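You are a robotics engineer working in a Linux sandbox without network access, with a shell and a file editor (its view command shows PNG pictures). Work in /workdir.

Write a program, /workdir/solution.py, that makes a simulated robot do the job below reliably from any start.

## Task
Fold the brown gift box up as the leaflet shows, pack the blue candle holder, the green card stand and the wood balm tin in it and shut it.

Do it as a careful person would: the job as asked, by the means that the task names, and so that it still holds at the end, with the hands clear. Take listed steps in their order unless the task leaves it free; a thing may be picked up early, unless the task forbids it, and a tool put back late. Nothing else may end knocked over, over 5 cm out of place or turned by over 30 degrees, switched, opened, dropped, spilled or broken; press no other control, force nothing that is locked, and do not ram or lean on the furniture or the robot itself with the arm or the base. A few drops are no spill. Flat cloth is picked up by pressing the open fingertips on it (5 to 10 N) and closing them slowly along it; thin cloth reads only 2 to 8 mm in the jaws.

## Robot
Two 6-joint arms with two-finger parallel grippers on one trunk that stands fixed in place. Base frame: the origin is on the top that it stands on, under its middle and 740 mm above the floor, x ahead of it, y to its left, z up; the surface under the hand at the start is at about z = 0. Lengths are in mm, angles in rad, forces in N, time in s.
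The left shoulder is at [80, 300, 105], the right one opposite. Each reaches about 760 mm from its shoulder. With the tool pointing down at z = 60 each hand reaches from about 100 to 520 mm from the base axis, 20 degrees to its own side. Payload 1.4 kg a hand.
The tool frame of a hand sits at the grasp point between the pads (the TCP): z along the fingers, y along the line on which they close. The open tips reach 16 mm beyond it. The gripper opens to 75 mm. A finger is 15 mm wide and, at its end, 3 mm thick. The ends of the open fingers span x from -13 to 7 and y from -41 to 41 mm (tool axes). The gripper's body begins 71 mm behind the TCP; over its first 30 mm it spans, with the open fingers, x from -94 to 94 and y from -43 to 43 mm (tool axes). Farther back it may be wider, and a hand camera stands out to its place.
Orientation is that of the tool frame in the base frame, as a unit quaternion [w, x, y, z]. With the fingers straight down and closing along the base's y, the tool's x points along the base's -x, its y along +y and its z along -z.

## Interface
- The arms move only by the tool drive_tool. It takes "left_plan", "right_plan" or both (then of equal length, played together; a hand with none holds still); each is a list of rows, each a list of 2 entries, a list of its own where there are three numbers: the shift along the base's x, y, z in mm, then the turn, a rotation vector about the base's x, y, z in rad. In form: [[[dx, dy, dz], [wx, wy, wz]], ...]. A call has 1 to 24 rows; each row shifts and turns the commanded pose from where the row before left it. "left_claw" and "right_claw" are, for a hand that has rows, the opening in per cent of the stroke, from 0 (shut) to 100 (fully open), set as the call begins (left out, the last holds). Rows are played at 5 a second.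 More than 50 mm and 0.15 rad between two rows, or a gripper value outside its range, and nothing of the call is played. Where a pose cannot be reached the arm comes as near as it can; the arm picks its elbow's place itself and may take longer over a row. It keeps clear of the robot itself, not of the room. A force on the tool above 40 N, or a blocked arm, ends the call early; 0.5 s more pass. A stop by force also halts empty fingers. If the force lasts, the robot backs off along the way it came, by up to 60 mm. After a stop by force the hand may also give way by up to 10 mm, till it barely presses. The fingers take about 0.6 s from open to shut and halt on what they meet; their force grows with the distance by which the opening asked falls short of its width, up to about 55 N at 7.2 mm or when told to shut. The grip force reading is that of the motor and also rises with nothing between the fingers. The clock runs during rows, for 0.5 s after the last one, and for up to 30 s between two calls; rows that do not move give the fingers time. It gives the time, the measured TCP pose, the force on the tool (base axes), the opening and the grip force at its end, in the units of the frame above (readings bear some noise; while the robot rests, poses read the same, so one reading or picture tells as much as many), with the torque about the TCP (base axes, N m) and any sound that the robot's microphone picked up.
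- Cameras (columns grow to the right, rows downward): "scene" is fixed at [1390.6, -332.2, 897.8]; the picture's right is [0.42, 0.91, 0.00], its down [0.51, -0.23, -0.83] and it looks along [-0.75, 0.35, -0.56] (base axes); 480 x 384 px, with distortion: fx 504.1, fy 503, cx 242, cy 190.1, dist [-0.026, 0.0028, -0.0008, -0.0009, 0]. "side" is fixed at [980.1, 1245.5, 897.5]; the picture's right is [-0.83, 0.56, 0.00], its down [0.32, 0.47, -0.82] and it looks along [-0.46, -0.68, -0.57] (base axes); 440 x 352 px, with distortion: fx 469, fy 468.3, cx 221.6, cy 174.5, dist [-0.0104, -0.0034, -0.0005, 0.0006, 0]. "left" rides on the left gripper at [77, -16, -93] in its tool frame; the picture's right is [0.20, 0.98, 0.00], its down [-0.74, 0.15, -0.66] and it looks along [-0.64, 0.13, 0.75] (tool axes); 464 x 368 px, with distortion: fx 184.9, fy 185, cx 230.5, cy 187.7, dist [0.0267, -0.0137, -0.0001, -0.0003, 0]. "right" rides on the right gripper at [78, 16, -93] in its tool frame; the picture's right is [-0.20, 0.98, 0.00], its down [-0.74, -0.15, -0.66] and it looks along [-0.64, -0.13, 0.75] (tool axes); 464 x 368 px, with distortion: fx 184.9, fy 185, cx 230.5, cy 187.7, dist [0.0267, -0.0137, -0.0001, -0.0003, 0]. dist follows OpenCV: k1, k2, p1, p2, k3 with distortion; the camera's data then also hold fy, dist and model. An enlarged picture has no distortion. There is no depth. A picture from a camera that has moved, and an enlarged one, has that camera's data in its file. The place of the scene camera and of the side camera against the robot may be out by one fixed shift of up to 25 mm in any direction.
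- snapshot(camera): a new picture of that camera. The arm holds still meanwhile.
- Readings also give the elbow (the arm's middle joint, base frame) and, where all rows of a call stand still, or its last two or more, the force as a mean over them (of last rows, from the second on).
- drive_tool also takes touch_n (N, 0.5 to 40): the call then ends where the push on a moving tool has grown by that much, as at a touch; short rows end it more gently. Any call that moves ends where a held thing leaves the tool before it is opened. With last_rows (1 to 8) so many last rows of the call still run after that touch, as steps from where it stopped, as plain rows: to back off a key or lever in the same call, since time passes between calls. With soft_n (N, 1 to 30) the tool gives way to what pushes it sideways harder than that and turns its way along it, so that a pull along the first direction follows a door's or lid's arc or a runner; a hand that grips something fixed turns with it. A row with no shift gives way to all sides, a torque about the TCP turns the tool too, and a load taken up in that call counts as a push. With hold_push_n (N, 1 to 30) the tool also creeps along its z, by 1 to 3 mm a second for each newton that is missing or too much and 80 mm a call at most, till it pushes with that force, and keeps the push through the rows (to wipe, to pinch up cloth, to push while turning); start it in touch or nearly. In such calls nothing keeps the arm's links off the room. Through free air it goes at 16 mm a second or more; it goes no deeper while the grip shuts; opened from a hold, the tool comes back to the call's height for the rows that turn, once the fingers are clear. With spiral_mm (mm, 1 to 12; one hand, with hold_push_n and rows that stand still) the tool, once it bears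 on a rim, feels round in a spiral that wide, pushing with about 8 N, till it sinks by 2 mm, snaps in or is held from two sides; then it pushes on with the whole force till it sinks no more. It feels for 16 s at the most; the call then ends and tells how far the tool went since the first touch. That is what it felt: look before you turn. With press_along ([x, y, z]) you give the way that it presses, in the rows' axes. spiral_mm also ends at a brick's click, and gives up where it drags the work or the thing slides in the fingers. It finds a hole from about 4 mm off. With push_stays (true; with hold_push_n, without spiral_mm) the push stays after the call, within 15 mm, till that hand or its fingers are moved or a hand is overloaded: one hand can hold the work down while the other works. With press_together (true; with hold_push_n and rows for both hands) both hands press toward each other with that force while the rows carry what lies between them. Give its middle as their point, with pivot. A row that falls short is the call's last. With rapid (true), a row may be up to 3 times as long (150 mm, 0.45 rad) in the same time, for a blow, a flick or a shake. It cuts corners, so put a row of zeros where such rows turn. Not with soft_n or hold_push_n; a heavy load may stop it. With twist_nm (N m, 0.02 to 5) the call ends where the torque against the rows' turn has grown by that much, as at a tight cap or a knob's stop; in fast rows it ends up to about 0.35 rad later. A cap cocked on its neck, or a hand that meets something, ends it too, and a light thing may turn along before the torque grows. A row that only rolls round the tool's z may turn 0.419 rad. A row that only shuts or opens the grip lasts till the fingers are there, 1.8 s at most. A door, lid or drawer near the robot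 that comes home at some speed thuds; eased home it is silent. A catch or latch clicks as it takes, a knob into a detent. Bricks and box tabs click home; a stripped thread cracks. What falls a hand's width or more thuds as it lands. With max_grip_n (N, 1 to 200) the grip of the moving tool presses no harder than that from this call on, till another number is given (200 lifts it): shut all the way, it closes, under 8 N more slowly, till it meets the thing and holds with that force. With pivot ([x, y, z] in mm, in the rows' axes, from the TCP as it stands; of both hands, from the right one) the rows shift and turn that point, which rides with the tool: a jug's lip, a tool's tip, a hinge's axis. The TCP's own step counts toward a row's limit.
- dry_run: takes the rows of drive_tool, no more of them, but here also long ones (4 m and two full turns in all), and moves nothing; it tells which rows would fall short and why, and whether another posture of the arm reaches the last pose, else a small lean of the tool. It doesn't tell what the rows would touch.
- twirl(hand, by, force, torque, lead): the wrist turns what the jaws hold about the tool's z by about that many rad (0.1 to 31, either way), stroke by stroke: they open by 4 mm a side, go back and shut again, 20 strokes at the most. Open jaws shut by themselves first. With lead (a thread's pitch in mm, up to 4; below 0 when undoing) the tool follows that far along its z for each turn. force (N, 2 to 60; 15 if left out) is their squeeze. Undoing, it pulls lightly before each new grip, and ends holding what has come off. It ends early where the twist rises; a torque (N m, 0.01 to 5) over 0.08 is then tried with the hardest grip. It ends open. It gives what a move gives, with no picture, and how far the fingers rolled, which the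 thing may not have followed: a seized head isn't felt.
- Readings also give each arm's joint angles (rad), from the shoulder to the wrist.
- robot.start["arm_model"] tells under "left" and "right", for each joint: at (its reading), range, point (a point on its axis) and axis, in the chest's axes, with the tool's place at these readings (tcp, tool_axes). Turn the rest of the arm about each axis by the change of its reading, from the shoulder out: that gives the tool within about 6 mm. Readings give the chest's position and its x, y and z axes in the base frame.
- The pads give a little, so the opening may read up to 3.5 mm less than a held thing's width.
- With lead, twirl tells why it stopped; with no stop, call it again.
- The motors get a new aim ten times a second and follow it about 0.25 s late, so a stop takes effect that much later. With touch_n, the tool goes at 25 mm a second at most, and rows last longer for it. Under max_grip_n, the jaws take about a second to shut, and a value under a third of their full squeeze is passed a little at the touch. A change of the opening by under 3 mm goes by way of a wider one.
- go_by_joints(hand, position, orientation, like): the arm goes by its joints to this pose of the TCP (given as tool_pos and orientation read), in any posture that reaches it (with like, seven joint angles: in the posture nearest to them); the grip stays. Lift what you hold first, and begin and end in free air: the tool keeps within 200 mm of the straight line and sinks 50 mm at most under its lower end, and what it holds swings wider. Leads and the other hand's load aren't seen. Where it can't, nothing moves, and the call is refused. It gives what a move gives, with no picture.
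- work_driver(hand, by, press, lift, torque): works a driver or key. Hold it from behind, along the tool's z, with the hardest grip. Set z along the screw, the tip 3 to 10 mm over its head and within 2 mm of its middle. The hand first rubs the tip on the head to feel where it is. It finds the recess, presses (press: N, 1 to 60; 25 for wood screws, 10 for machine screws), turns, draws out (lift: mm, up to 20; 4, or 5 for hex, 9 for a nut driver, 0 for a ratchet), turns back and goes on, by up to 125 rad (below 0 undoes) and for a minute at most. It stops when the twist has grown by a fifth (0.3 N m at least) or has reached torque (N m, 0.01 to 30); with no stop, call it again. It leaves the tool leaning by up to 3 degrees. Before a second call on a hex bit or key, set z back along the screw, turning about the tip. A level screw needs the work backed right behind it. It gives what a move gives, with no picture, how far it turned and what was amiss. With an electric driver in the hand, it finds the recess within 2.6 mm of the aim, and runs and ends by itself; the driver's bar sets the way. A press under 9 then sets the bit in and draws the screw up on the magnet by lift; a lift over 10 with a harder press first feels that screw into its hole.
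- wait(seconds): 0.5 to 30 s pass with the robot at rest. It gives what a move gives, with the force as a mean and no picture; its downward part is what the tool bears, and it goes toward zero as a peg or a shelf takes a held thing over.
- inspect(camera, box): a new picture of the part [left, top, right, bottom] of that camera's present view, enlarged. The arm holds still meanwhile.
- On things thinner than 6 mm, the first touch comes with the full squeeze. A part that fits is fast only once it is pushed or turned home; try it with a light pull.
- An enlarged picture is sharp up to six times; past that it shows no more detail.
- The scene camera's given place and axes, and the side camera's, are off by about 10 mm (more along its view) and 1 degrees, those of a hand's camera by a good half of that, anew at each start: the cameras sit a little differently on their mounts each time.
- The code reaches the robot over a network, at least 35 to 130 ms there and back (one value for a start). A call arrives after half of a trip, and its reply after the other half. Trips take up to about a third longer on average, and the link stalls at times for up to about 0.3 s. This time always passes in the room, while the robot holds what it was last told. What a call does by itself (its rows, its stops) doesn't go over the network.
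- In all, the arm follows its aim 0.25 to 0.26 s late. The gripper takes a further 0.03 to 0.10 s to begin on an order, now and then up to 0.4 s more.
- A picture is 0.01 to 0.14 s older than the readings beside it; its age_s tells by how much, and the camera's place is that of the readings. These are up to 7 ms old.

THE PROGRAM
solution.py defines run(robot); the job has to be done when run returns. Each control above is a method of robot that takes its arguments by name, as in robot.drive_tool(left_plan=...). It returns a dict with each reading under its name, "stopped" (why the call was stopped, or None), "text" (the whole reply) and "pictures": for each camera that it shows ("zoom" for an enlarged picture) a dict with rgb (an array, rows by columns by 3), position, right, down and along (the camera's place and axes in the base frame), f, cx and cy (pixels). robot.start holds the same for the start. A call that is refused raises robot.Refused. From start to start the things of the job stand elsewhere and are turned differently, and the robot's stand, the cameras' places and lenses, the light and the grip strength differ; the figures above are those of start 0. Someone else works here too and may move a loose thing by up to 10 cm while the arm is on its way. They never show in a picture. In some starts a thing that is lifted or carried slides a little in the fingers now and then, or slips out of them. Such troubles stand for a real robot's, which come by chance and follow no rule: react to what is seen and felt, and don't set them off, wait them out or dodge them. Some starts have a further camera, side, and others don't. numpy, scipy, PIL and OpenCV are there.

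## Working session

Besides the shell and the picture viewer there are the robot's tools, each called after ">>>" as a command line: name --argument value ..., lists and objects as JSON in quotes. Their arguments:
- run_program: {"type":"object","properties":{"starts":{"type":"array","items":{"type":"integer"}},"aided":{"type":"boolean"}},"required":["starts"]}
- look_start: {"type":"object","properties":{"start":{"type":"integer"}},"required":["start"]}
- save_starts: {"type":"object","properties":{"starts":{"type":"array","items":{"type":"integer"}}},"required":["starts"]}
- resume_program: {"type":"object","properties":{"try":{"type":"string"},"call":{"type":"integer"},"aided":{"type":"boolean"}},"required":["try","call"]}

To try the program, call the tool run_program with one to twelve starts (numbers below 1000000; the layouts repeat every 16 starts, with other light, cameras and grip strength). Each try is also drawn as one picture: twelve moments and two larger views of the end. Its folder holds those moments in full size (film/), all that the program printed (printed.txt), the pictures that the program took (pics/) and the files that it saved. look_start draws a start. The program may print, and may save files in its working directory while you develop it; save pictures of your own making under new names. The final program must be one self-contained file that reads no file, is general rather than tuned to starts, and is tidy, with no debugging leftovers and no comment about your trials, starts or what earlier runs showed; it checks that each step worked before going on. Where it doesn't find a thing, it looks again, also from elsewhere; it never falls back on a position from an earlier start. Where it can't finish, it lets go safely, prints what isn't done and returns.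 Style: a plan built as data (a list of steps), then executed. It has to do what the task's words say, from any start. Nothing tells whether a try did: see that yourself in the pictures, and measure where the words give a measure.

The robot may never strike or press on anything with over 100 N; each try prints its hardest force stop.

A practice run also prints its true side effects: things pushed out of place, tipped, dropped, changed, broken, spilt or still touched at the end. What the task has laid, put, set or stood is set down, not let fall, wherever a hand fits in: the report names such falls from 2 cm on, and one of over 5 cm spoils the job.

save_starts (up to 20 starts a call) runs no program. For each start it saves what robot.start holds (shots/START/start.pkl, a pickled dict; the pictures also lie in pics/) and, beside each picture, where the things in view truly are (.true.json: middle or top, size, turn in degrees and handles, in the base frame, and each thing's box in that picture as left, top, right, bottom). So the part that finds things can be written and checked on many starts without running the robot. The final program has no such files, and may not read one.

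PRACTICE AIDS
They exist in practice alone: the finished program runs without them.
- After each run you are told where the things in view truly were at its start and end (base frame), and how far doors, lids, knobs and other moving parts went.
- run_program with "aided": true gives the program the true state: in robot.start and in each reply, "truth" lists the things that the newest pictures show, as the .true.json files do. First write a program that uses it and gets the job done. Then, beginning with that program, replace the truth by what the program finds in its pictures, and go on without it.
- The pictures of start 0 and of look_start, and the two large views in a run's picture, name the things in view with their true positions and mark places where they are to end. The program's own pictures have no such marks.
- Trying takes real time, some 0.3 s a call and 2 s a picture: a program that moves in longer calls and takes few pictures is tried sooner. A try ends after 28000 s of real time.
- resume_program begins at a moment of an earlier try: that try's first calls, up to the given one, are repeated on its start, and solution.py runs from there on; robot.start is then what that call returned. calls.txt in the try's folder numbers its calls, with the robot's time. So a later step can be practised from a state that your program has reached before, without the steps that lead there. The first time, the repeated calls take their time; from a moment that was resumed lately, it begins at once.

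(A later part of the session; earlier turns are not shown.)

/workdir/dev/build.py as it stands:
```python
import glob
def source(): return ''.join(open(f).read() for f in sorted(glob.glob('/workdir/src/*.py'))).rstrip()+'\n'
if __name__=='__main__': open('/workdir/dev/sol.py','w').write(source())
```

```bash
cd /workdir; cat src/60_fold.py
```

```text
# ---------------------------------------------------------------- folding

# Places (x, y, heading) where the hands reach each part of the work, and ways there that clear the tray and the leaflet.
FRONT_PLACE = (368, 325, -103)
TO_FRONT_PLACE = [(428, 255, 0), (550, 250, -15), (560, 270, -30), (545, 305, -45), (510, 320, -60),
                  (420, 320, -90), FRONT_PLACE]
LID_PLACE = (240, 228, -145)
TO_LID_PLACE = [(330, 240, -120), LID_PLACE]
PACKING_PLACE = (322, 218, -172)


def tips(crease, angle, out, off=0, roll=90, pitch=0):
    """The tool in line with a panel folded by an angle, its tips so far out from the crease."""
    return (crease @ turn(Y, 90 - angle) @ shift(off, 0, out) @ turn(X, pitch) @ turn(Z, roll)
            @ shift(z=TIP) @ DOWN)


def pointing(position, along, edge, corner=0):
    """The tool with its tips at a point, its fingers along one direction and their straight edge toward another."""
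    across = unit(cross(along, edge))
    return pose(position, np.array([cross(across, unit(along)), across, unit(along)]).T) @ shift(-corner, 0, -TIP)


def on_hem(front, top, inner, out):
    """The u and z of a point on the outer face of the inner wall."""
    hem = Carton((0, 0, 0)).folded({"front": front, "top": top, "inner": inner})
    return carry(hem.crease("inner"), (out, 0, -CARD / 2))[::2]


class Folder(Watcher):
    """Folds the blank up. Card springs back, so each crease is bent well past where it is to stay."""

    pinned = None

    def easiest(self, choices, poses):
        """The first choice whose poses the left arm reaches with ease, or else the best one."""
        return max(choices, key=lambda choice: min(13, *map(self.hands.arms[LEFT].room, poses(*choice))))

    def crease(self, name, alongs, lean=55):
        """Pinches a flap between its crease and its edge, and leans it over."""
        hands, rest, inside = self.hands, max(0, self.carton.folds[name]), 5
        span = depth(name) * cos(rest) + inside
        # A flap that stands up well is clamped between the pads; a low one is only held by its edge.
        width, down = (14, (0, 0, -13)) if rest > 35 else (span - 2, (0, 0, -14.5))
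        crease = self.carton.crease(name, 0) @ shift(-inside, 0, CARD / 2)
        along, roll = self.easiest([(a, r) for a in alongs for r in (90, -90)], lambda a, r: [
            tips(crease @ shift(y=a), angle, 0, span / 2, r) for angle in (87, 90 + lean)])

        def at(angle, opening, out=0):
            return tips(crease @ shift(y=along), 90 + angle, out, opening / 2, roll)

        hands.swing(LEFT, at(-2.5, span + 7, 66), span + 7)
        hands.move(LEFT, at(-2.5, span + 7, 5), pace=20)
        hands.settle(LEFT)
        hands.move(LEFT, at(-2.5, span + 7), force=down, pace=4)
        hands.move(LEFT, *[at(-2.5, w) for w in np.linspace(span, width, 4)], force=down, claw=0, max_grip_n=30)
        hands.move(LEFT, *[at(angle, width) for angle in stages(0, 25, 4)], force=down)
        back = 25
        if rest > 20 or hands.arms[LEFT].opening > depth(name) - 14:
            hands.move(LEFT, *[at(angle, width) for angle in stages(25, lean, 5)], force=down)
            self.carton.folds[name] = 70 if rest > 35 else rest + 21
            back = max(0, 0.57 * (rest + lean - 12) - rest)
            hands.move(LEFT, *[at(angle, width) for angle in stages(lean, back, 7)], force=down)
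        hands.move(LEFT, at(back, width, 2))
        hands.move(LEFT, at(back, span, 4), claw=span + 14, max_grip_n=200)
        hands.move(LEFT, at(back, span, 25), at(0, span, 66))

    def hold_wall(self, walls, places=()):
        """Takes whichever of some standing walls can best be held on the way through some places."""
        def at(name, along, roll, place=self.carton.place, out=24, off=0):
            return tips(Carton(place).crease(name) @ shift(y=along), 90, out, off, roll)

        hands = self.hands
        hold = self.easiest([(name, along, roll) for name, along in walls for roll in (90, -90)],
                            lambda *hold: [at(*hold, place) for place in (self.carton.place, *places)])
        overhang = depth(hold[0]) * cos(self.carton.folds[hold[0]])
        hands.swing(LEFT, at(*hold, out=70, off=0.7 * overhang), 34 + overhang / 2)
        hands.move(LEFT, at(*hold, off=0.7 * overhang), pace=15)
        hands.move(LEFT, at(*hold, out=25), claw=0, pace=5)
        hands.grasp(LEFT, "wall", 0.8, 13)
        hands.move(LEFT, at(*hold, out=26.5))

    def release_wall(self):
        self.hands.move(LEFT, self.hands.goals[LEFT] @ shift(z=1.5))
        self.hands.claw(LEFT, 34)
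        self.hands.move(LEFT, self.hands.goals[LEFT] @ shift(z=-45))

    def slide(self, places):
        """Slides the carton, which the left hand holds, along the table."""
        hands = self.hands
        hold, path = inverse(self.carton.frame) @ hands.goals[LEFT], []
        for start, end in zip([self.carton.place, *np.array(places)], np.array(places)):
            parts = stages(0, 1, 1 / (1e-6 + np.abs((end - start) / [14, 14, 4]).max()))
            path += [on_table(*start + part * (end - start)) @ hold for part in parts]
        try:
            hands.move(LEFT, *path, carrying=True)
        finally:
            frame = hands.goals[LEFT] @ inverse(hold)
            self.carton.place = np.array([*frame[:2, 3], bearing(frame[:, 0])])

    def away_from(self, place):
        """How far the carton is from a place; a degree counts as 2.5 mm."""
        x, y, heading = self.carton.place - place
        return np.linalg.norm([x, y, 2.5 * wrapped(heading)])

    def right_side(self, name):
        self.hold_wall([(name, 0)])
        self.release_wall()

    def bring(self, way):
        """Takes the carton by a wall and slides it along what is left of a way."""
        way = way[np.argmin([self.away_from(place) for place in way]):]
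        self.carton.place[2] = way[0][2] + wrapped(self.carton.place[2] - way[0][2])
        self.unpin()
        self.hold_wall([(name, along) for name in ("side+", "side-") if self.carton.folds[name] > 45
                        for along in (0, 35, -35)], way)
        self.slide(way)
        self.release_wall()

    def from_front(self, u, v, z, tilt, opening=0, roll=-90):
        """The right tool as it comes from the front, its lower fingertip at a place on the carton."""
        return (self.carton.frame @ shift(u, v, z) @ turn(Y, tilt) @ shift(-opening / 2 - 3, 0, TIP)
                @ turn(Z, roll) @ DOWN)

    def from_above(self, u, v, z, lean=0, opening=0):
        """The left tool with its jaws along the carton, its hinder fingertip at a place on it."""
        return tips(self.carton.frame @ shift(u, v, z), 90 + lean, 0, opening / 2)

    def pin(self, v, force=10):
        """Holds the carton down at its front with the right hand."""
        hands = self.hands
        u, z, tilt = (62, 52, 78) if self.carton.folds["front"] > 75 else (168, 3, 52)
        if self.pinned != v:
            hands.rise(RIGHT, 80)
            hands.swing(RIGHT, self.from_front(max(u, 140), v, 80, tilt), 0)
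            hands.move(RIGHT, self.from_front(u, v, z + 10, tilt), pace=20)
        hands.move(RIGHT, self.from_front(u, v, z, tilt) if self.pinned != v else hands.goals[RIGHT],
                   force=(0, 0, -force), pace=5)
        self.pinned = v

    def unpin(self):
        was_on_wall, self.pinned = self.pinned and self.carton.folds["front"] > 75, None
        if was_on_wall:
            tool = self.hands.goals[RIGHT]
            self.hands.move(RIGHT, shift(z=10) @ tool, pose(self.carton.way(130, 0, 25)) @ tool)
        self.hands.park(RIGHT)

    def let_go(self):
        self.hands.let_go(LEFT)
        self.hands.let_go(RIGHT)
        with suppress(Trouble):
            self.hands.park(LEFT)
        with suppress(Trouble):
            self.unpin()

    def press_side(self, name):
        """Presses a side far over with the fingertips, so that it springs back to upright."""
        hands, crease = self.hands, self.carton.crease(name, 0) @ shift(y=-25 * PANELS[name][2][1])

        def on(angle, roll):
            return tips(crease @ turn(Y, -angle) @ shift(42, 0, -CARD / 2) @ turn(Y, angle), 90, 0, 3, roll)

        def pressing(angles, force):
            return [(on(angle, roll), -crease[:3, :3] @ [np.interp(angle, (60, 110, 160), (0, 3, force / 3)), 0,
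                                                         np.interp(angle, (90, 130, 160), (0, 4, force))])
                    for angle in angles]

        roll, = self.easiest([(90,), (-90,)], lambda r: [on(60, r), on(160, r)])
        start, force = min(55, self.carton.folds[name] - 20), 15
        self.pin(-40)
        hands.swing(LEFT, shift(z=45) @ on(start, roll), 0)
        hands.move(LEFT, on(start, roll))
        hands.move(LEFT, *pressing([*stages(start, 130, 8), *stages(130, 160, 5)], force))
        for _ in range(4):
            force += np.clip(0.6 * (33 - np.linalg.norm(hands.arms[LEFT].force)), -3, 1.5)
            try:
                hands.move(LEFT, *pressing([145, 130, 125, 132, *stages(132, 160, 4)], force))
            except Trouble:
                force -= 4
                self.pin(-40)
        hands.move(LEFT, *pressing(stages(150, 75, 7), 8), shift(z=30) @ on(70, roll))
        self.carton.folds[name] = 85

    def turn_ear(self, name, goal=166):
        """Takes an ear by its upper edge and turns it in about its crease."""
        hands, carton, side = self.hands, self.carton, PANELS[name][0]
        end, sign = PANELS[name][2][0], PANELS[side][2][1]

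        def at(angle, flip, upright=91, up=0, off=0):
            ear = carton.folded({side: upright}).panel(name, angle)
            return ear @ pose([end * (118 + 6 * flip), sign * (116 + TIP + up), CARD / 2 - off],
                              squared_up([flip * end * X, flip * end * sign * Z, -sign * Y]))

        start, flip = self.easiest([(max(a, carton.folds[name]), f) for a in (-10, 0, 10, 20) for f in (-1, 1)],
                                   lambda a, f: [at(angle, f) for angle in (a, 90, goal)])
        gap, upright = depth(name) * sin(start - carton.folds[name]), (carton.folds[side] + 90) / 2
        self.pin(50 if name == "front ear-" else -40)
        hands.swing(LEFT, at(start, flip, upright, 38, 0.7 * gap), 28 + gap)
        hands.move(LEFT, at(start, flip, upright, 0, 0.7 * gap), pace=15)
        hands.move(LEFT, at(start, flip), claw=0, pace=6)
        hands.grasp(LEFT, "ear", 0.8, 6)
        hands.move(LEFT, *[at(angle, flip) for angle in stages(start, goal, 7.3)])
        hands.move(LEFT, *[at(angle, flip) for angle in stages(goal, 95, 7.3)])
        hands.claw(LEFT, 28)
        hands.move(LEFT, at(90, flip, up=45))
        carton.folds[name] = 85

    def sweep_ear(self, name):
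        """Sweeps a back ear round against its side with the fingertips."""
        hands, carton = self.hands, self.carton
        end, sign = PANELS[name][2][0], PANELS[PANELS[name][0]][2][1]
        hinge = carton.at(*PANELS[name][1], 25)

        def onward(angle):
            return carton.way(-end * sin(angle), -sign * cos(angle), 0)

        def at(angle):
            lean = np.interp(angle, (0, 90, 180), (0, 0, 14 * (sign > 0)))
            edge = sign * onward(np.clip(angle - 90, *sorted((0, 90 * sign))))
            return pointing(hinge + 38 * onward(angle - 90) - 4.5 * onward(angle),
                            sin(lean) * onward(angle) - cos(lean) * Z, edge, 2)

        start = carton.folds[name] - 30
        hands.swing(LEFT, shift(z=50) @ at(start), 0)
        self.pin(-45)
        hands.move(LEFT, at(start), pace=20)
        hands.move(LEFT, *[(at(a), onward(a) * (1.5 if a < 170 else 3)) for a in stages(start, 176, 7)])
        hands.move(LEFT, *[at(a) for a in stages(176, 72, 7)], shift(z=50) @ at(72))
        carton.folds[name] = 90

    def reach_under_front(self):
        """Lifts the carton a little, so that the right fingers can slip under the inner wall."""
        hands = self.hands
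        self.pinned = None
        hands.rise(RIGHT, 70)
        hands.swing(RIGHT, self.from_front(230, -45, 75, 45), 0)
        self.hold_wall([("side+", -30)])
        hold, frame = hands.goals[LEFT], self.carton.frame
        hands.move(LEFT, frame @ turn(Y, -2.6, np.array([-280, 0, 0])) @ inverse(frame) @ hold, carrying=True)
        hands.move(RIGHT, *[self.from_front(u, -45, z, 45) for u, z in ((230, 45), (200, 7), (170, 5))], pace=12)
        hands.move(LEFT, shift(z=1.5) @ hold)
        self.release_wall()

    def roll_front(self):
        """Raises the front wall and rolls the inner wall over the front ears."""
        hands = self.hands

        def pushing(front, top, inner, tilt, way, force):
            u, z = on_hem(front, top, inner, 28)
            return (self.from_front(u + 3 * cos(tilt), -45, z - 3 * sin(tilt), tilt),
                    self.carton.way(-sin(way), 0, cos(way)) * force)

        def on_ears(z, roll):
            ends = [carry(self.carton.crease(ear), (46, 0, 0)) for ear in ("back ear+", "back ear-")]
            middle = np.mean(ends, 0)
            return tips(on_table(*middle[:2], bearing(ends[0] - ends[1]) - 90), 90, z, 0, roll) @ shift(2)

        self.reach_under_front()
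        self.look("front")
        hands.swing(LEFT, self.from_above(-30, 0, 70, 20), 0)
        hands.move(LEFT, self.from_above(-30, 0, 9, 20))
        hands.move(LEFT, self.from_above(-30, 0, 4, 20), force=self.carton.way(2, 0, -22), pace=4)
        hands.move(RIGHT, *[pushing(angle, 7, 7, 50, angle + 14, 1.5) for angle in stages(0, 88, 10)], pace=12)
        hands.move(RIGHT, pushing(91, 22, 12, 55, 140, 4), pushing(91, 42, 10, 55, 165, 4), pace=8)

        # Pressing on the back ears holds the sides upright, so that the front ears lie low.
        roll, = self.easiest([(0,), (180,)], lambda r: [on_ears(40, r)])
        hands.move(LEFT, self.from_above(-30, 0, 9, 20), self.from_above(-30, 0, 75, 20))
        hands.swing(LEFT, on_ears(75, roll), OPEN)
        hands.move(LEFT, on_ears(50, roll))
        hands.move(LEFT, on_ears(41, roll), force=(0, 0, -13), pace=4)
        hands.move(RIGHT, pushing(89, 18, 8, 55, 130, 2), pace=8)
        hands.move(RIGHT, pushing(90, 42, 10, 55, 165, 4), pushing(90, 60, 10, 55, 175, 5), pace=8)
        hands.move(RIGHT, pushing(89, 78, 10, 55, 180, 5), pushing(89, 85, 20, 55, 180, 6), pace=6)
        hands.move(LEFT, on_ears(75, roll))

        # The left jaws take the roll over and close on it.
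        hands.swing(LEFT, self.from_above(0, 27, 85, 10, 48), 48)
        hands.move(LEFT, self.from_above(47, 27, 60, 3, 48))
        hands.move(LEFT, self.from_above(47, 27, 41, 3, 48), force=(0, 0, -6), pace=6)
        hands.move(LEFT, self.from_above(50, 27, 35, 0, 36), force=(0, 0, -6), pace=6, claw=36)
        hands.move(RIGHT, hands.goals[RIGHT] @ shift(z=-150))
        for inner in (50, 60):
            u, z = on_hem(89, 88, inner, 31)
            hands.move(LEFT, self.from_above(u, 27, z, 0, 85 - u), claw=85 - u, force=(0, 0, -4), pace=6)
        self.carton.folds.update(front=90, top=70, inner=106)
        self.drive_tabs()

    def lock_front(self):
        self.unpin()
        self.hands.swing(LEFT, self.from_above(44, 27, 70, 0, 46), 46)
        self.hands.move(LEFT, self.from_above(44, 27, 25, 0, 46), pace=10)
        self.drive_tabs()

    def drive_tabs(self):
        """The left jaws squeeze the double wall flat while the right hand presses its tabs into the slots."""
        hands = self.hands
        hands.move(LEFT, self.from_above(54, 27, 8, 0, 31), claw=31, force=(0, 0, -2), pace=5)
        hands.move(LEFT, self.from_above(77, 27, 7, 0, 10), claw=0, pace=4)
        hands.grasp(LEFT, "double wall", 6, 16)
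        self.pin(-45, 19)
        hands.claw(LEFT, 0, 9)
        hands.claw(LEFT, 40)
        hands.move(LEFT, self.from_above(62, 27, 76, 0, 40), self.from_above(0, 27, 90, 10, 40))
        self.pin(-45)
        self.carton.folds.update(top=93, inner=86)

    def on_wing(self, back, pitch=5, out=16):
        folds = self.carton.folds
        lid = self.carton.folded({"back": back, "lid": folds["lid"] + (back - folds["back"]) / 20})
        return tips(lid.crease("wing-", 0) @ shift(y=10), 72, out, 0, -90, pitch)

    def hold_wing(self, pitch=5):
        """Takes the lid by a wing, and slides the box to where it is packed and shut."""
        back = self.carton.folds["back"]
        self.hands.swing(LEFT, self.on_wing(back, pitch, 66), 40)
        self.hands.move(LEFT, self.on_wing(back, pitch), pace=15)
        self.hands.grasp(LEFT, "wing", 0.8, 6)
        if self.away_from(PACKING_PLACE) > 24:
            self.carton.place[2] = PACKING_PLACE[2] + wrapped(self.carton.place[2] - PACKING_PLACE[2])
            self.slide([PACKING_PLACE])

    def raise_back(self):
        """Stands the back wall up by a wing of the lid, while the right hand holds the floor down."""
        hands = self.hands
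        self.unpin()
        self.hold_wing()
        pin = pointing(self.carton.at(35, 5, 3), self.carton.way(-0.05, -0.55, -1), self.carton.way(1, 0, 0))
        hands.swing(RIGHT, shift(z=90) @ pin, 0)
        hands.move(RIGHT, shift(z=8) @ pin, pace=20)
        hands.move(RIGHT, pin, force=(0, 0, -13), pace=4)
        hands.move(LEFT, *[self.on_wing(a) for a in stages(self.carton.folds["back"], 73, 5)], carrying=True)
        hands.move(LEFT, *[self.on_wing(a) for a in stages(73, 32, 6)], carrying=True)
        hands.move(RIGHT, shift(z=8) @ pin, shift(z=90) @ pin)
        self.unpin()
        hands.claw(LEFT, 28)
        hands.move(LEFT, self.on_wing(32, out=66))
        self.carton.folds["back"] = 21
```

```bash
cd /workdir; cat src/90_plan.py dev/harness.py; cat e
```

```text
# ---------------------------------------------------------------- the plan

# A step is tried until its check holds. After each try the carton is looked at, the watched panels above all.
# After a failed try the plan goes back by so many steps; a step that is not vital may stay short of its check.
Step = namedtuple("Step", "what action check watched place tries back vital", defaults=((), None, 3, 0, True))


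def do(method, *arguments):
    return lambda job: method(job, *arguments)


def folded(name, least):
    return lambda job: job.carton.folds[name] >= least


def lies_at(place):
    return lambda job: job.away_from(place) < 24


def creasing(what, name, place, *alongs):
    return Step(f"crease {what}", do(Job.crease, name, alongs), folded(name, 50), [name], place, tries=12)


def bending(what, method, name, least):
    return Step(what, do(method, name), folded(name, least), [name], FRONT_PLACE, tries=2, vital=False)


def packing(thing):
    return Step(f"pack the {thing.name}", do(Job.pack, thing), lambda job: thing in job.packed, tries=5)


def is_rolled(job):
    return job.carton.folds["front"] > 80 and job.carton.folds["top"] + job.carton.folds["inner"] > 160


def is_locked(job):
    return job.hands.clicks >= 2


def is_shut(job):
    return job.flush and all(job.carton.folds[name] > (85 if name in LONG_FOLDS else 40) for name in COVER)


PLAN = [
    Step("find the blank", Job.survey, lambda job: job.carton is not None, ["side-"]),
    creasing("the first side", "side-", None, 0, -25, -45),
    Step("turn the front to the right hand", do(Job.bring, TO_FRONT_PLACE), lies_at(FRONT_PLACE)),
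    creasing("the second side", "side+", FRONT_PLACE, 0),
    bending("stand the first side up", Job.press_side, "side-", 82),
    bending("stand the second side up", Job.press_side, "side+", 82),
    bending("turn the second back ear in", Job.turn_ear, "back ear+", 70),
    bending("turn the second front ear in", Job.turn_ear, "front ear+", 70),
    bending("turn the first back ear in", Job.turn_ear, "back ear-", 70),
    bending("turn the first front ear in", Job.turn_ear, "front ear-", 70),
    bending("right the first side", Job.right_side, "side-", 80),
    Step("roll the front wall over the ears", Job.roll_front, is_rolled, ["front", "inner"], FRONT_PLACE, back=5),
    Step("press the tabs into the slots", Job.lock_front, is_locked, ["inner"], FRONT_PLACE, back=1),
    bending("square the second back ear", Job.sweep_ear, "back ear+", 84),
    bending("square the first back ear", Job.sweep_ear, "back ear-", 84),
    Step("turn the lid to the left hand", do(Job.bring, TO_LID_PLACE), lies_at(LID_PLACE), ["wing+"]),
    creasing("the first wing", "wing+", LID_PLACE, -14),
    creasing("the second wing", "wing-", LID_PLACE, 14),
    creasing("the flap", "flap", LID_PLACE, 0),
    Step("raise the back wall", Job.raise_back, folded("back", 8), ["back"]),
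    packing(HOLDER),
    packing(STAND),
    packing(TIN),
    Step("bring the lid down, wings and flap inside", Job.shut, folded("lid", 45), COVER, tries=4),
    Step("press the lid shut", Job.tuck_flap, is_shut, COVER, back=1),
]


def attempt(job, step):
    doubt = False
    try:
        if step.place and not lies_at(step.place)(job):
            job.bring([step.place])
            job.look(*step.watched)
        if job.carton and not set(step.watched) <= set(job.watched):
            job.look(*step.watched)
        step.action(job)
    except Trouble as trouble:
        print(f"{step.what}: {trouble}")
        job.let_go()
        doubt = True
    if job.carton:
        job.look(*step.watched, doubt=doubt)


def execute(job, plan, index=0):
    """Works through a plan; returns the steps that are left undone."""
    tries = [0] * len(plan)
    try:
        while index < len(plan):
            step = plan[index]
            if step.check(job) or tries[index] == step.tries and not step.vital:
                index += 1
            elif tries[index] == step.tries:
                break
            else:
                tries[index] += 1
                attempt(job, step)
                if not step.check(job):
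                    index -= step.back
    except Trouble as trouble:
        print(f"Giving up: {trouble}")
        job.let_go()
    return plan[index:]


def run(robot):
    undone = execute(Job(robot), PLAN)
    print("Not done: " + "; ".join(step.what for step in undone) if undone else "The box is packed and shut.")
"""development harness: run = make(...).  out.txt: a line an attempt; trace.txt: a line a call; data.pkl: pictures + truth; state.pkl: for resume"""
import os; os.environ['OMP_NUM_THREADS']=os.environ['OPENBLAS_NUM_THREADS']='1'
import sys,pickle,traceback,time,shutil,copy
import sol
from sol import *
from spy import SH
cv2.setNumThreads(1)
I=lambda v:' '.join('%.0f'%x for x in v)
def short(k): return k.replace('front ear','fe').replace('back ear','be').replace('side','s').replace('wing','w')
def where(n=2): return ' '.join([f'{f.name}:{f.lineno}' for f in traceback.extract_stack() if f.filename.endswith('sol.py') and f.name not in('execute','attempt','<lambda>','play','drive','call','move','swing','claw','wait')][:n])
def stream(path):
    with open(path,'rb') as f:
        while True:
            try: yield pickle.load(f)
            except EOFError: return
class Spy:
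    def __init__(s,robot):
        s.r=robot;s.start=robot.start;s.Refused=robot.Refused;s.f=open('out.txt','w');s.tr=open('trace.txt','w');s.job=None;s.t=0;s.n=0
        s.folds={};s.place=None;s.tilt=0;s.things={};s.shown={};s.note(robot.start);s.G=np.eye(4)
    def p(s,*a): print(*a,file=s.f,flush=True);print('#',*a,file=s.tr,flush=True)
    def note(s,r):
        s.fresh=set()
        for t in r.get('truth') or []:
            s.things[t['name']]=t;k=SH.get(t['name'][15:])
            if 'moves' in t and k: s.folds[k]=t['now'];s.fresh.add(k)
            if t['name']=='brown gift box': s.place=np.array([*t['centre'][:2],wrapped(t['yaw']-90)]);s.tilt=t['tilt']
    def state(s,shown,tol=1.5):
        if s.place is None: return ''
        ch={k:v for k,v in sorted(s.folds.items()) if abs(v-shown.get(k,0))>tol};shown.update(ch)
        return f"| {I(s.place)}{' t%d'%s.tilt if s.tilt else ''} "+' '.join(f'{short(k)}={v:.0f}' for k,v in ch.items())
    def truth(s):
        if s.place is None: return None
        F=s.G@on_table(*s.place);return Carton([*F[:2,3],bearing(F[:,0])]).folded(s.folds)
    def __getattr__(s,n):
        def f(**k):
            r=getattr(s.r,n)(**k);s.n+=1;s.note(r);s.t=r.get('t',s.t)
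            if r.get('pictures'): s.pic=list(r['pictures'].values())[0]
            return r
        return f
def pack(p): return {**p,'rgb':cv2.imencode('.png',np.asarray(p['rgb']))[1]}
def unpack(p): return {**p,'rgb':cv2.imdecode(p['rgb'],1)}
def make(vision='truth',last=99,src=None,at=None,first=None,film=(),patch=None,each=None,limit=2100):
    def run(robot):
        g=Spy(robot);t0=time.time();shutil.copy(sol.__file__,'sol_used.py');data=open('data.pkl','wb');states=open('state.pkl','wb');shots=open('film.pkl','wb');shown={};cams={}
        def dump(f,x): pickle.dump(x,f);f.flush()
        def zoom(tag):
            for cam in('scene','side'):
                try:
                    if cam not in cams: cams[cam]=View(robot.snapshot(camera=cam)['pictures'][cam]);g.n+=1
                except robot.Refused: continue
                v=cams[cam];p=g.truth().at(-20,0,50);(x,y),(H,W)=v.pixels(p),v.rgb.shape[:2];a=min(210*v.focal[0]/np.linalg.norm(p-v.frame[:3,3]),W/2-1);b=a*H/W;x=np.clip(x,a,W-a);y=np.clip(y,b,H-b)
                g.inspect(camera=cam,box=[int(round(q)) for q in(x-a,y-b,x+a,y+b)]);dump(shots,(tag,cam,pack(g.pic)))
        def call(H,control,**k):
            r=Hands.call(H,control,**k)
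            if time.time()-t0>limit or g.tilt>40 or g.things.get('red t-shirt',{'centre':[-99]})['centre'][0]>40: raise RuntimeError('guard')
            if control!='wait':
                o=f'{g.n} {g.t:.0f} {where()}';M=(j.carton.frame if j.carton else np.eye(4))[:3,:3].T
                for h,A in H.arms.items():
                    if h+'_plan' in k or 'hand' in k: o+=f" {h[0].upper()} {I(M@(carry(A.true_tool(),16*Z)-carry(H.goals[h],16*Z)))} F {I(M@A.force)} o{A.opening:.0f}"
                bad=[l[:110] for l in r['text'].split('\n') if 'out of reach' in l or l.startswith('stopped') or 'heard' in l]
                print(o,g.state(g.shown),*bad,file=g.tr,flush=True)
                if bad and 'click' not in bad[0]: g.p('  !!',g.n,where(),*[b.replace('out of reach, approached as far as the arm can','') for b in bad])
                if any(f in where(3) for f in film) and 'look' not in where(3): zoom(f'{g.n} {where(1)}')
            return r
        class H2(Hands): pass
        H2.call=call
        def diff(c):
            t=g.truth()
            if t is None: return ''
            e=c.place-t.place;e[2]=wrapped(e[2]);bad={short(k):round(c.folds[k]-t.folds[k]) for k in t.folds if abs(c.folds[k]-t.folds[k])>7}
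            return f' ERR {I(e)} {bad}' if np.abs(e/[3.5,3.5,1.6]).max()>1 or bad else ''
        class J(Job):
            def picture(s,side,*a):
                v=Job.picture(s,side,*a);v.raw=(side,pack(g.pic),v.joints,{h:(A.joints,A.opening) for h,A in s.hands.arms.items()});return v
            def log(s,kind,views,*a): dump(data,dict(kind=kind,where=where(),n=g.n,step=s.step,args=a,views=[v.raw for v in views],prior=copy.deepcopy(s.carton),truth=g.truth(),G=g.G,things={k:t for k,t in g.things.items() if 'gift' not in k},arms=s.hands.arms))
            def learn(s,views):
                s.log('learn',views);t=g.truth()
                if vision=='truth':
                    M=[Match([v],t,camera=(12,.04)) for v in views];c=calibrate(list(s.hands.arms.values()),[(v,m) for v,m in zip(views,M) if m.share>.55],t);g.p('shares',I([100*m.share for m in M]))
                else: c=Job.learn(s,views)
                if t is not None:
                    g.p('gauge',(c.place-t.place).round(1))
                    if np.abs(c.place-t.place).max()<15: g.G=on_table(*c.place[:2],(c.place[2]+t.place[2])/2)@inverse(t.frame)
                return c
            def fit(s,views,names,*a):
                s.log('fit',views,names,*a)
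                if vision=='truth': return type('M',(),dict(carton=g.truth(),share=1))
                m=Job.fit(s,views,names,*a)
                if m.share<.58: g.p(f'  share {g.n} {m.share:.2f} {m.count}',diff(m.carton))
                return m
            def fit_lid(s,views):
                s.log('fit',views,());m=Job.fit_lid(s,views)
                if m.share<.5 or diff(m.carton): g.p(f'  glance {g.n} {m.share:.2f} {m.count}',diff(m.carton))
                return m
        def sight2(thing,views,*a):
            j.log('find',views,thing.name,*a);s=sight(thing,views,*a);t=g.things.get(thing.name)
            if t:
                p=carry(g.G,t['centre'])
                if not s or s.score<.66 or np.hypot(s.x-p[0],s.y-p[1])>6: g.p('  sight',g.n,thing.name,len(views),I(p),s and f'{s.score:.2f} {I([s.x-p[0],s.y-p[1]])}')
            elif not s: g.p('  not seen',g.n,thing.name)
            return s
        sol.sight=sight2
        if src:
            st=[e for e in stream(f'/workdir/runs/{src}/state.pkl') if e['n']==at][0];j=J.__new__(J);vars(j).update(st['job']);j.hands=H2.__new__(H2);vars(j.hands).update(st['hands'],robot=g)
            g.G,g.n,g.folds,g.things=st['G'],at,{**st['folds'],**g.folds},{**st['things'],**g.things};start=st['index'] if first is None else first;shown.update(g.folds)
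        else: j=J(g);j.hands.__class__=H2;start=0
        if patch: patch(j,g)
        real=sol.attempt
        def attempt(job,step):
            job.step=i=[id(x) for x in PLAN].index(id(step));c=time.process_time()
            if each: each(job,step,g)
            try: return real(job,step)
            finally:
                k=job.carton
                g.p(f'{i} {step.what[:22]} n{g.n} t{g.t:.0f} c{time.process_time()-c:.0f}',g.state(shown)+diff(k) if g.place is not None and k else k and f"{I(k.place)} "+' '.join(f'{short(n)}={k.folds[n]:.0f}' for n in step.watched))
                dump(states,dict(n=g.n,index=i,G=g.G,folds=g.folds,things=g.things,job={a:b for a,b in vars(job).items() if a!='hands'},hands={a:b for a,b in vars(job.hands).items() if a!='robot'}))
        sol.attempt=attempt;sol.print=lambda *a:g.p('  >',*[str(x)[:120] for x in a])
        try:
            left=execute(j,PLAN[:last],start);g.p('LEFT UNDONE '+left[0].what if left else 'DONE')
        except Exception:
            e=traceback.format_exc().split('\n');g.p(*[l[-45:] for l in e if 'File' in l][2:],e[-2])
        g.p('real',round(time.time()-t0),'cpu',round(time.process_time()))
    return run
#!/bin/bash
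# only the exceptions of a run
cd /workdir; n=${1:-$(ls -d runs/* | tail -1 | cut -c6-8)}; for d in runs/${n}*; do echo "== $d steps: $(grep -oE '^[0-9]+ ' $d/out.txt | uniq -c | awk '{printf "%s ", ($1>1?$2"x"$1:$2)}')"; grep -E "^ |ERR|^[A-Zr]" $d/out.txt | grep -v "held thing left.*measured\|  > .*stopped" | sed -E 's/^([0-9]+) ([a-z]+) .* (n[0-9]+) t[0-9]+ c[0-9]+ /\1 \2 \3 /; s/stopped in row [0-9]+ //; s/the force on the tool passed its limit at//; s/\(the reading.*//; s/; *the tool backed.*//' | cut -c1-150; done; true
```

```bash
cd /workdir; python3 dev/build.py; df -h /workdir | tail -1; free -m
```

```text
/dev/vda        252G  4.0G   78G   5% /
               total        used        free      shared  buff/cache   available
Mem:            3984         347        3245          13         633        3636
Swap:              0           0           0
```

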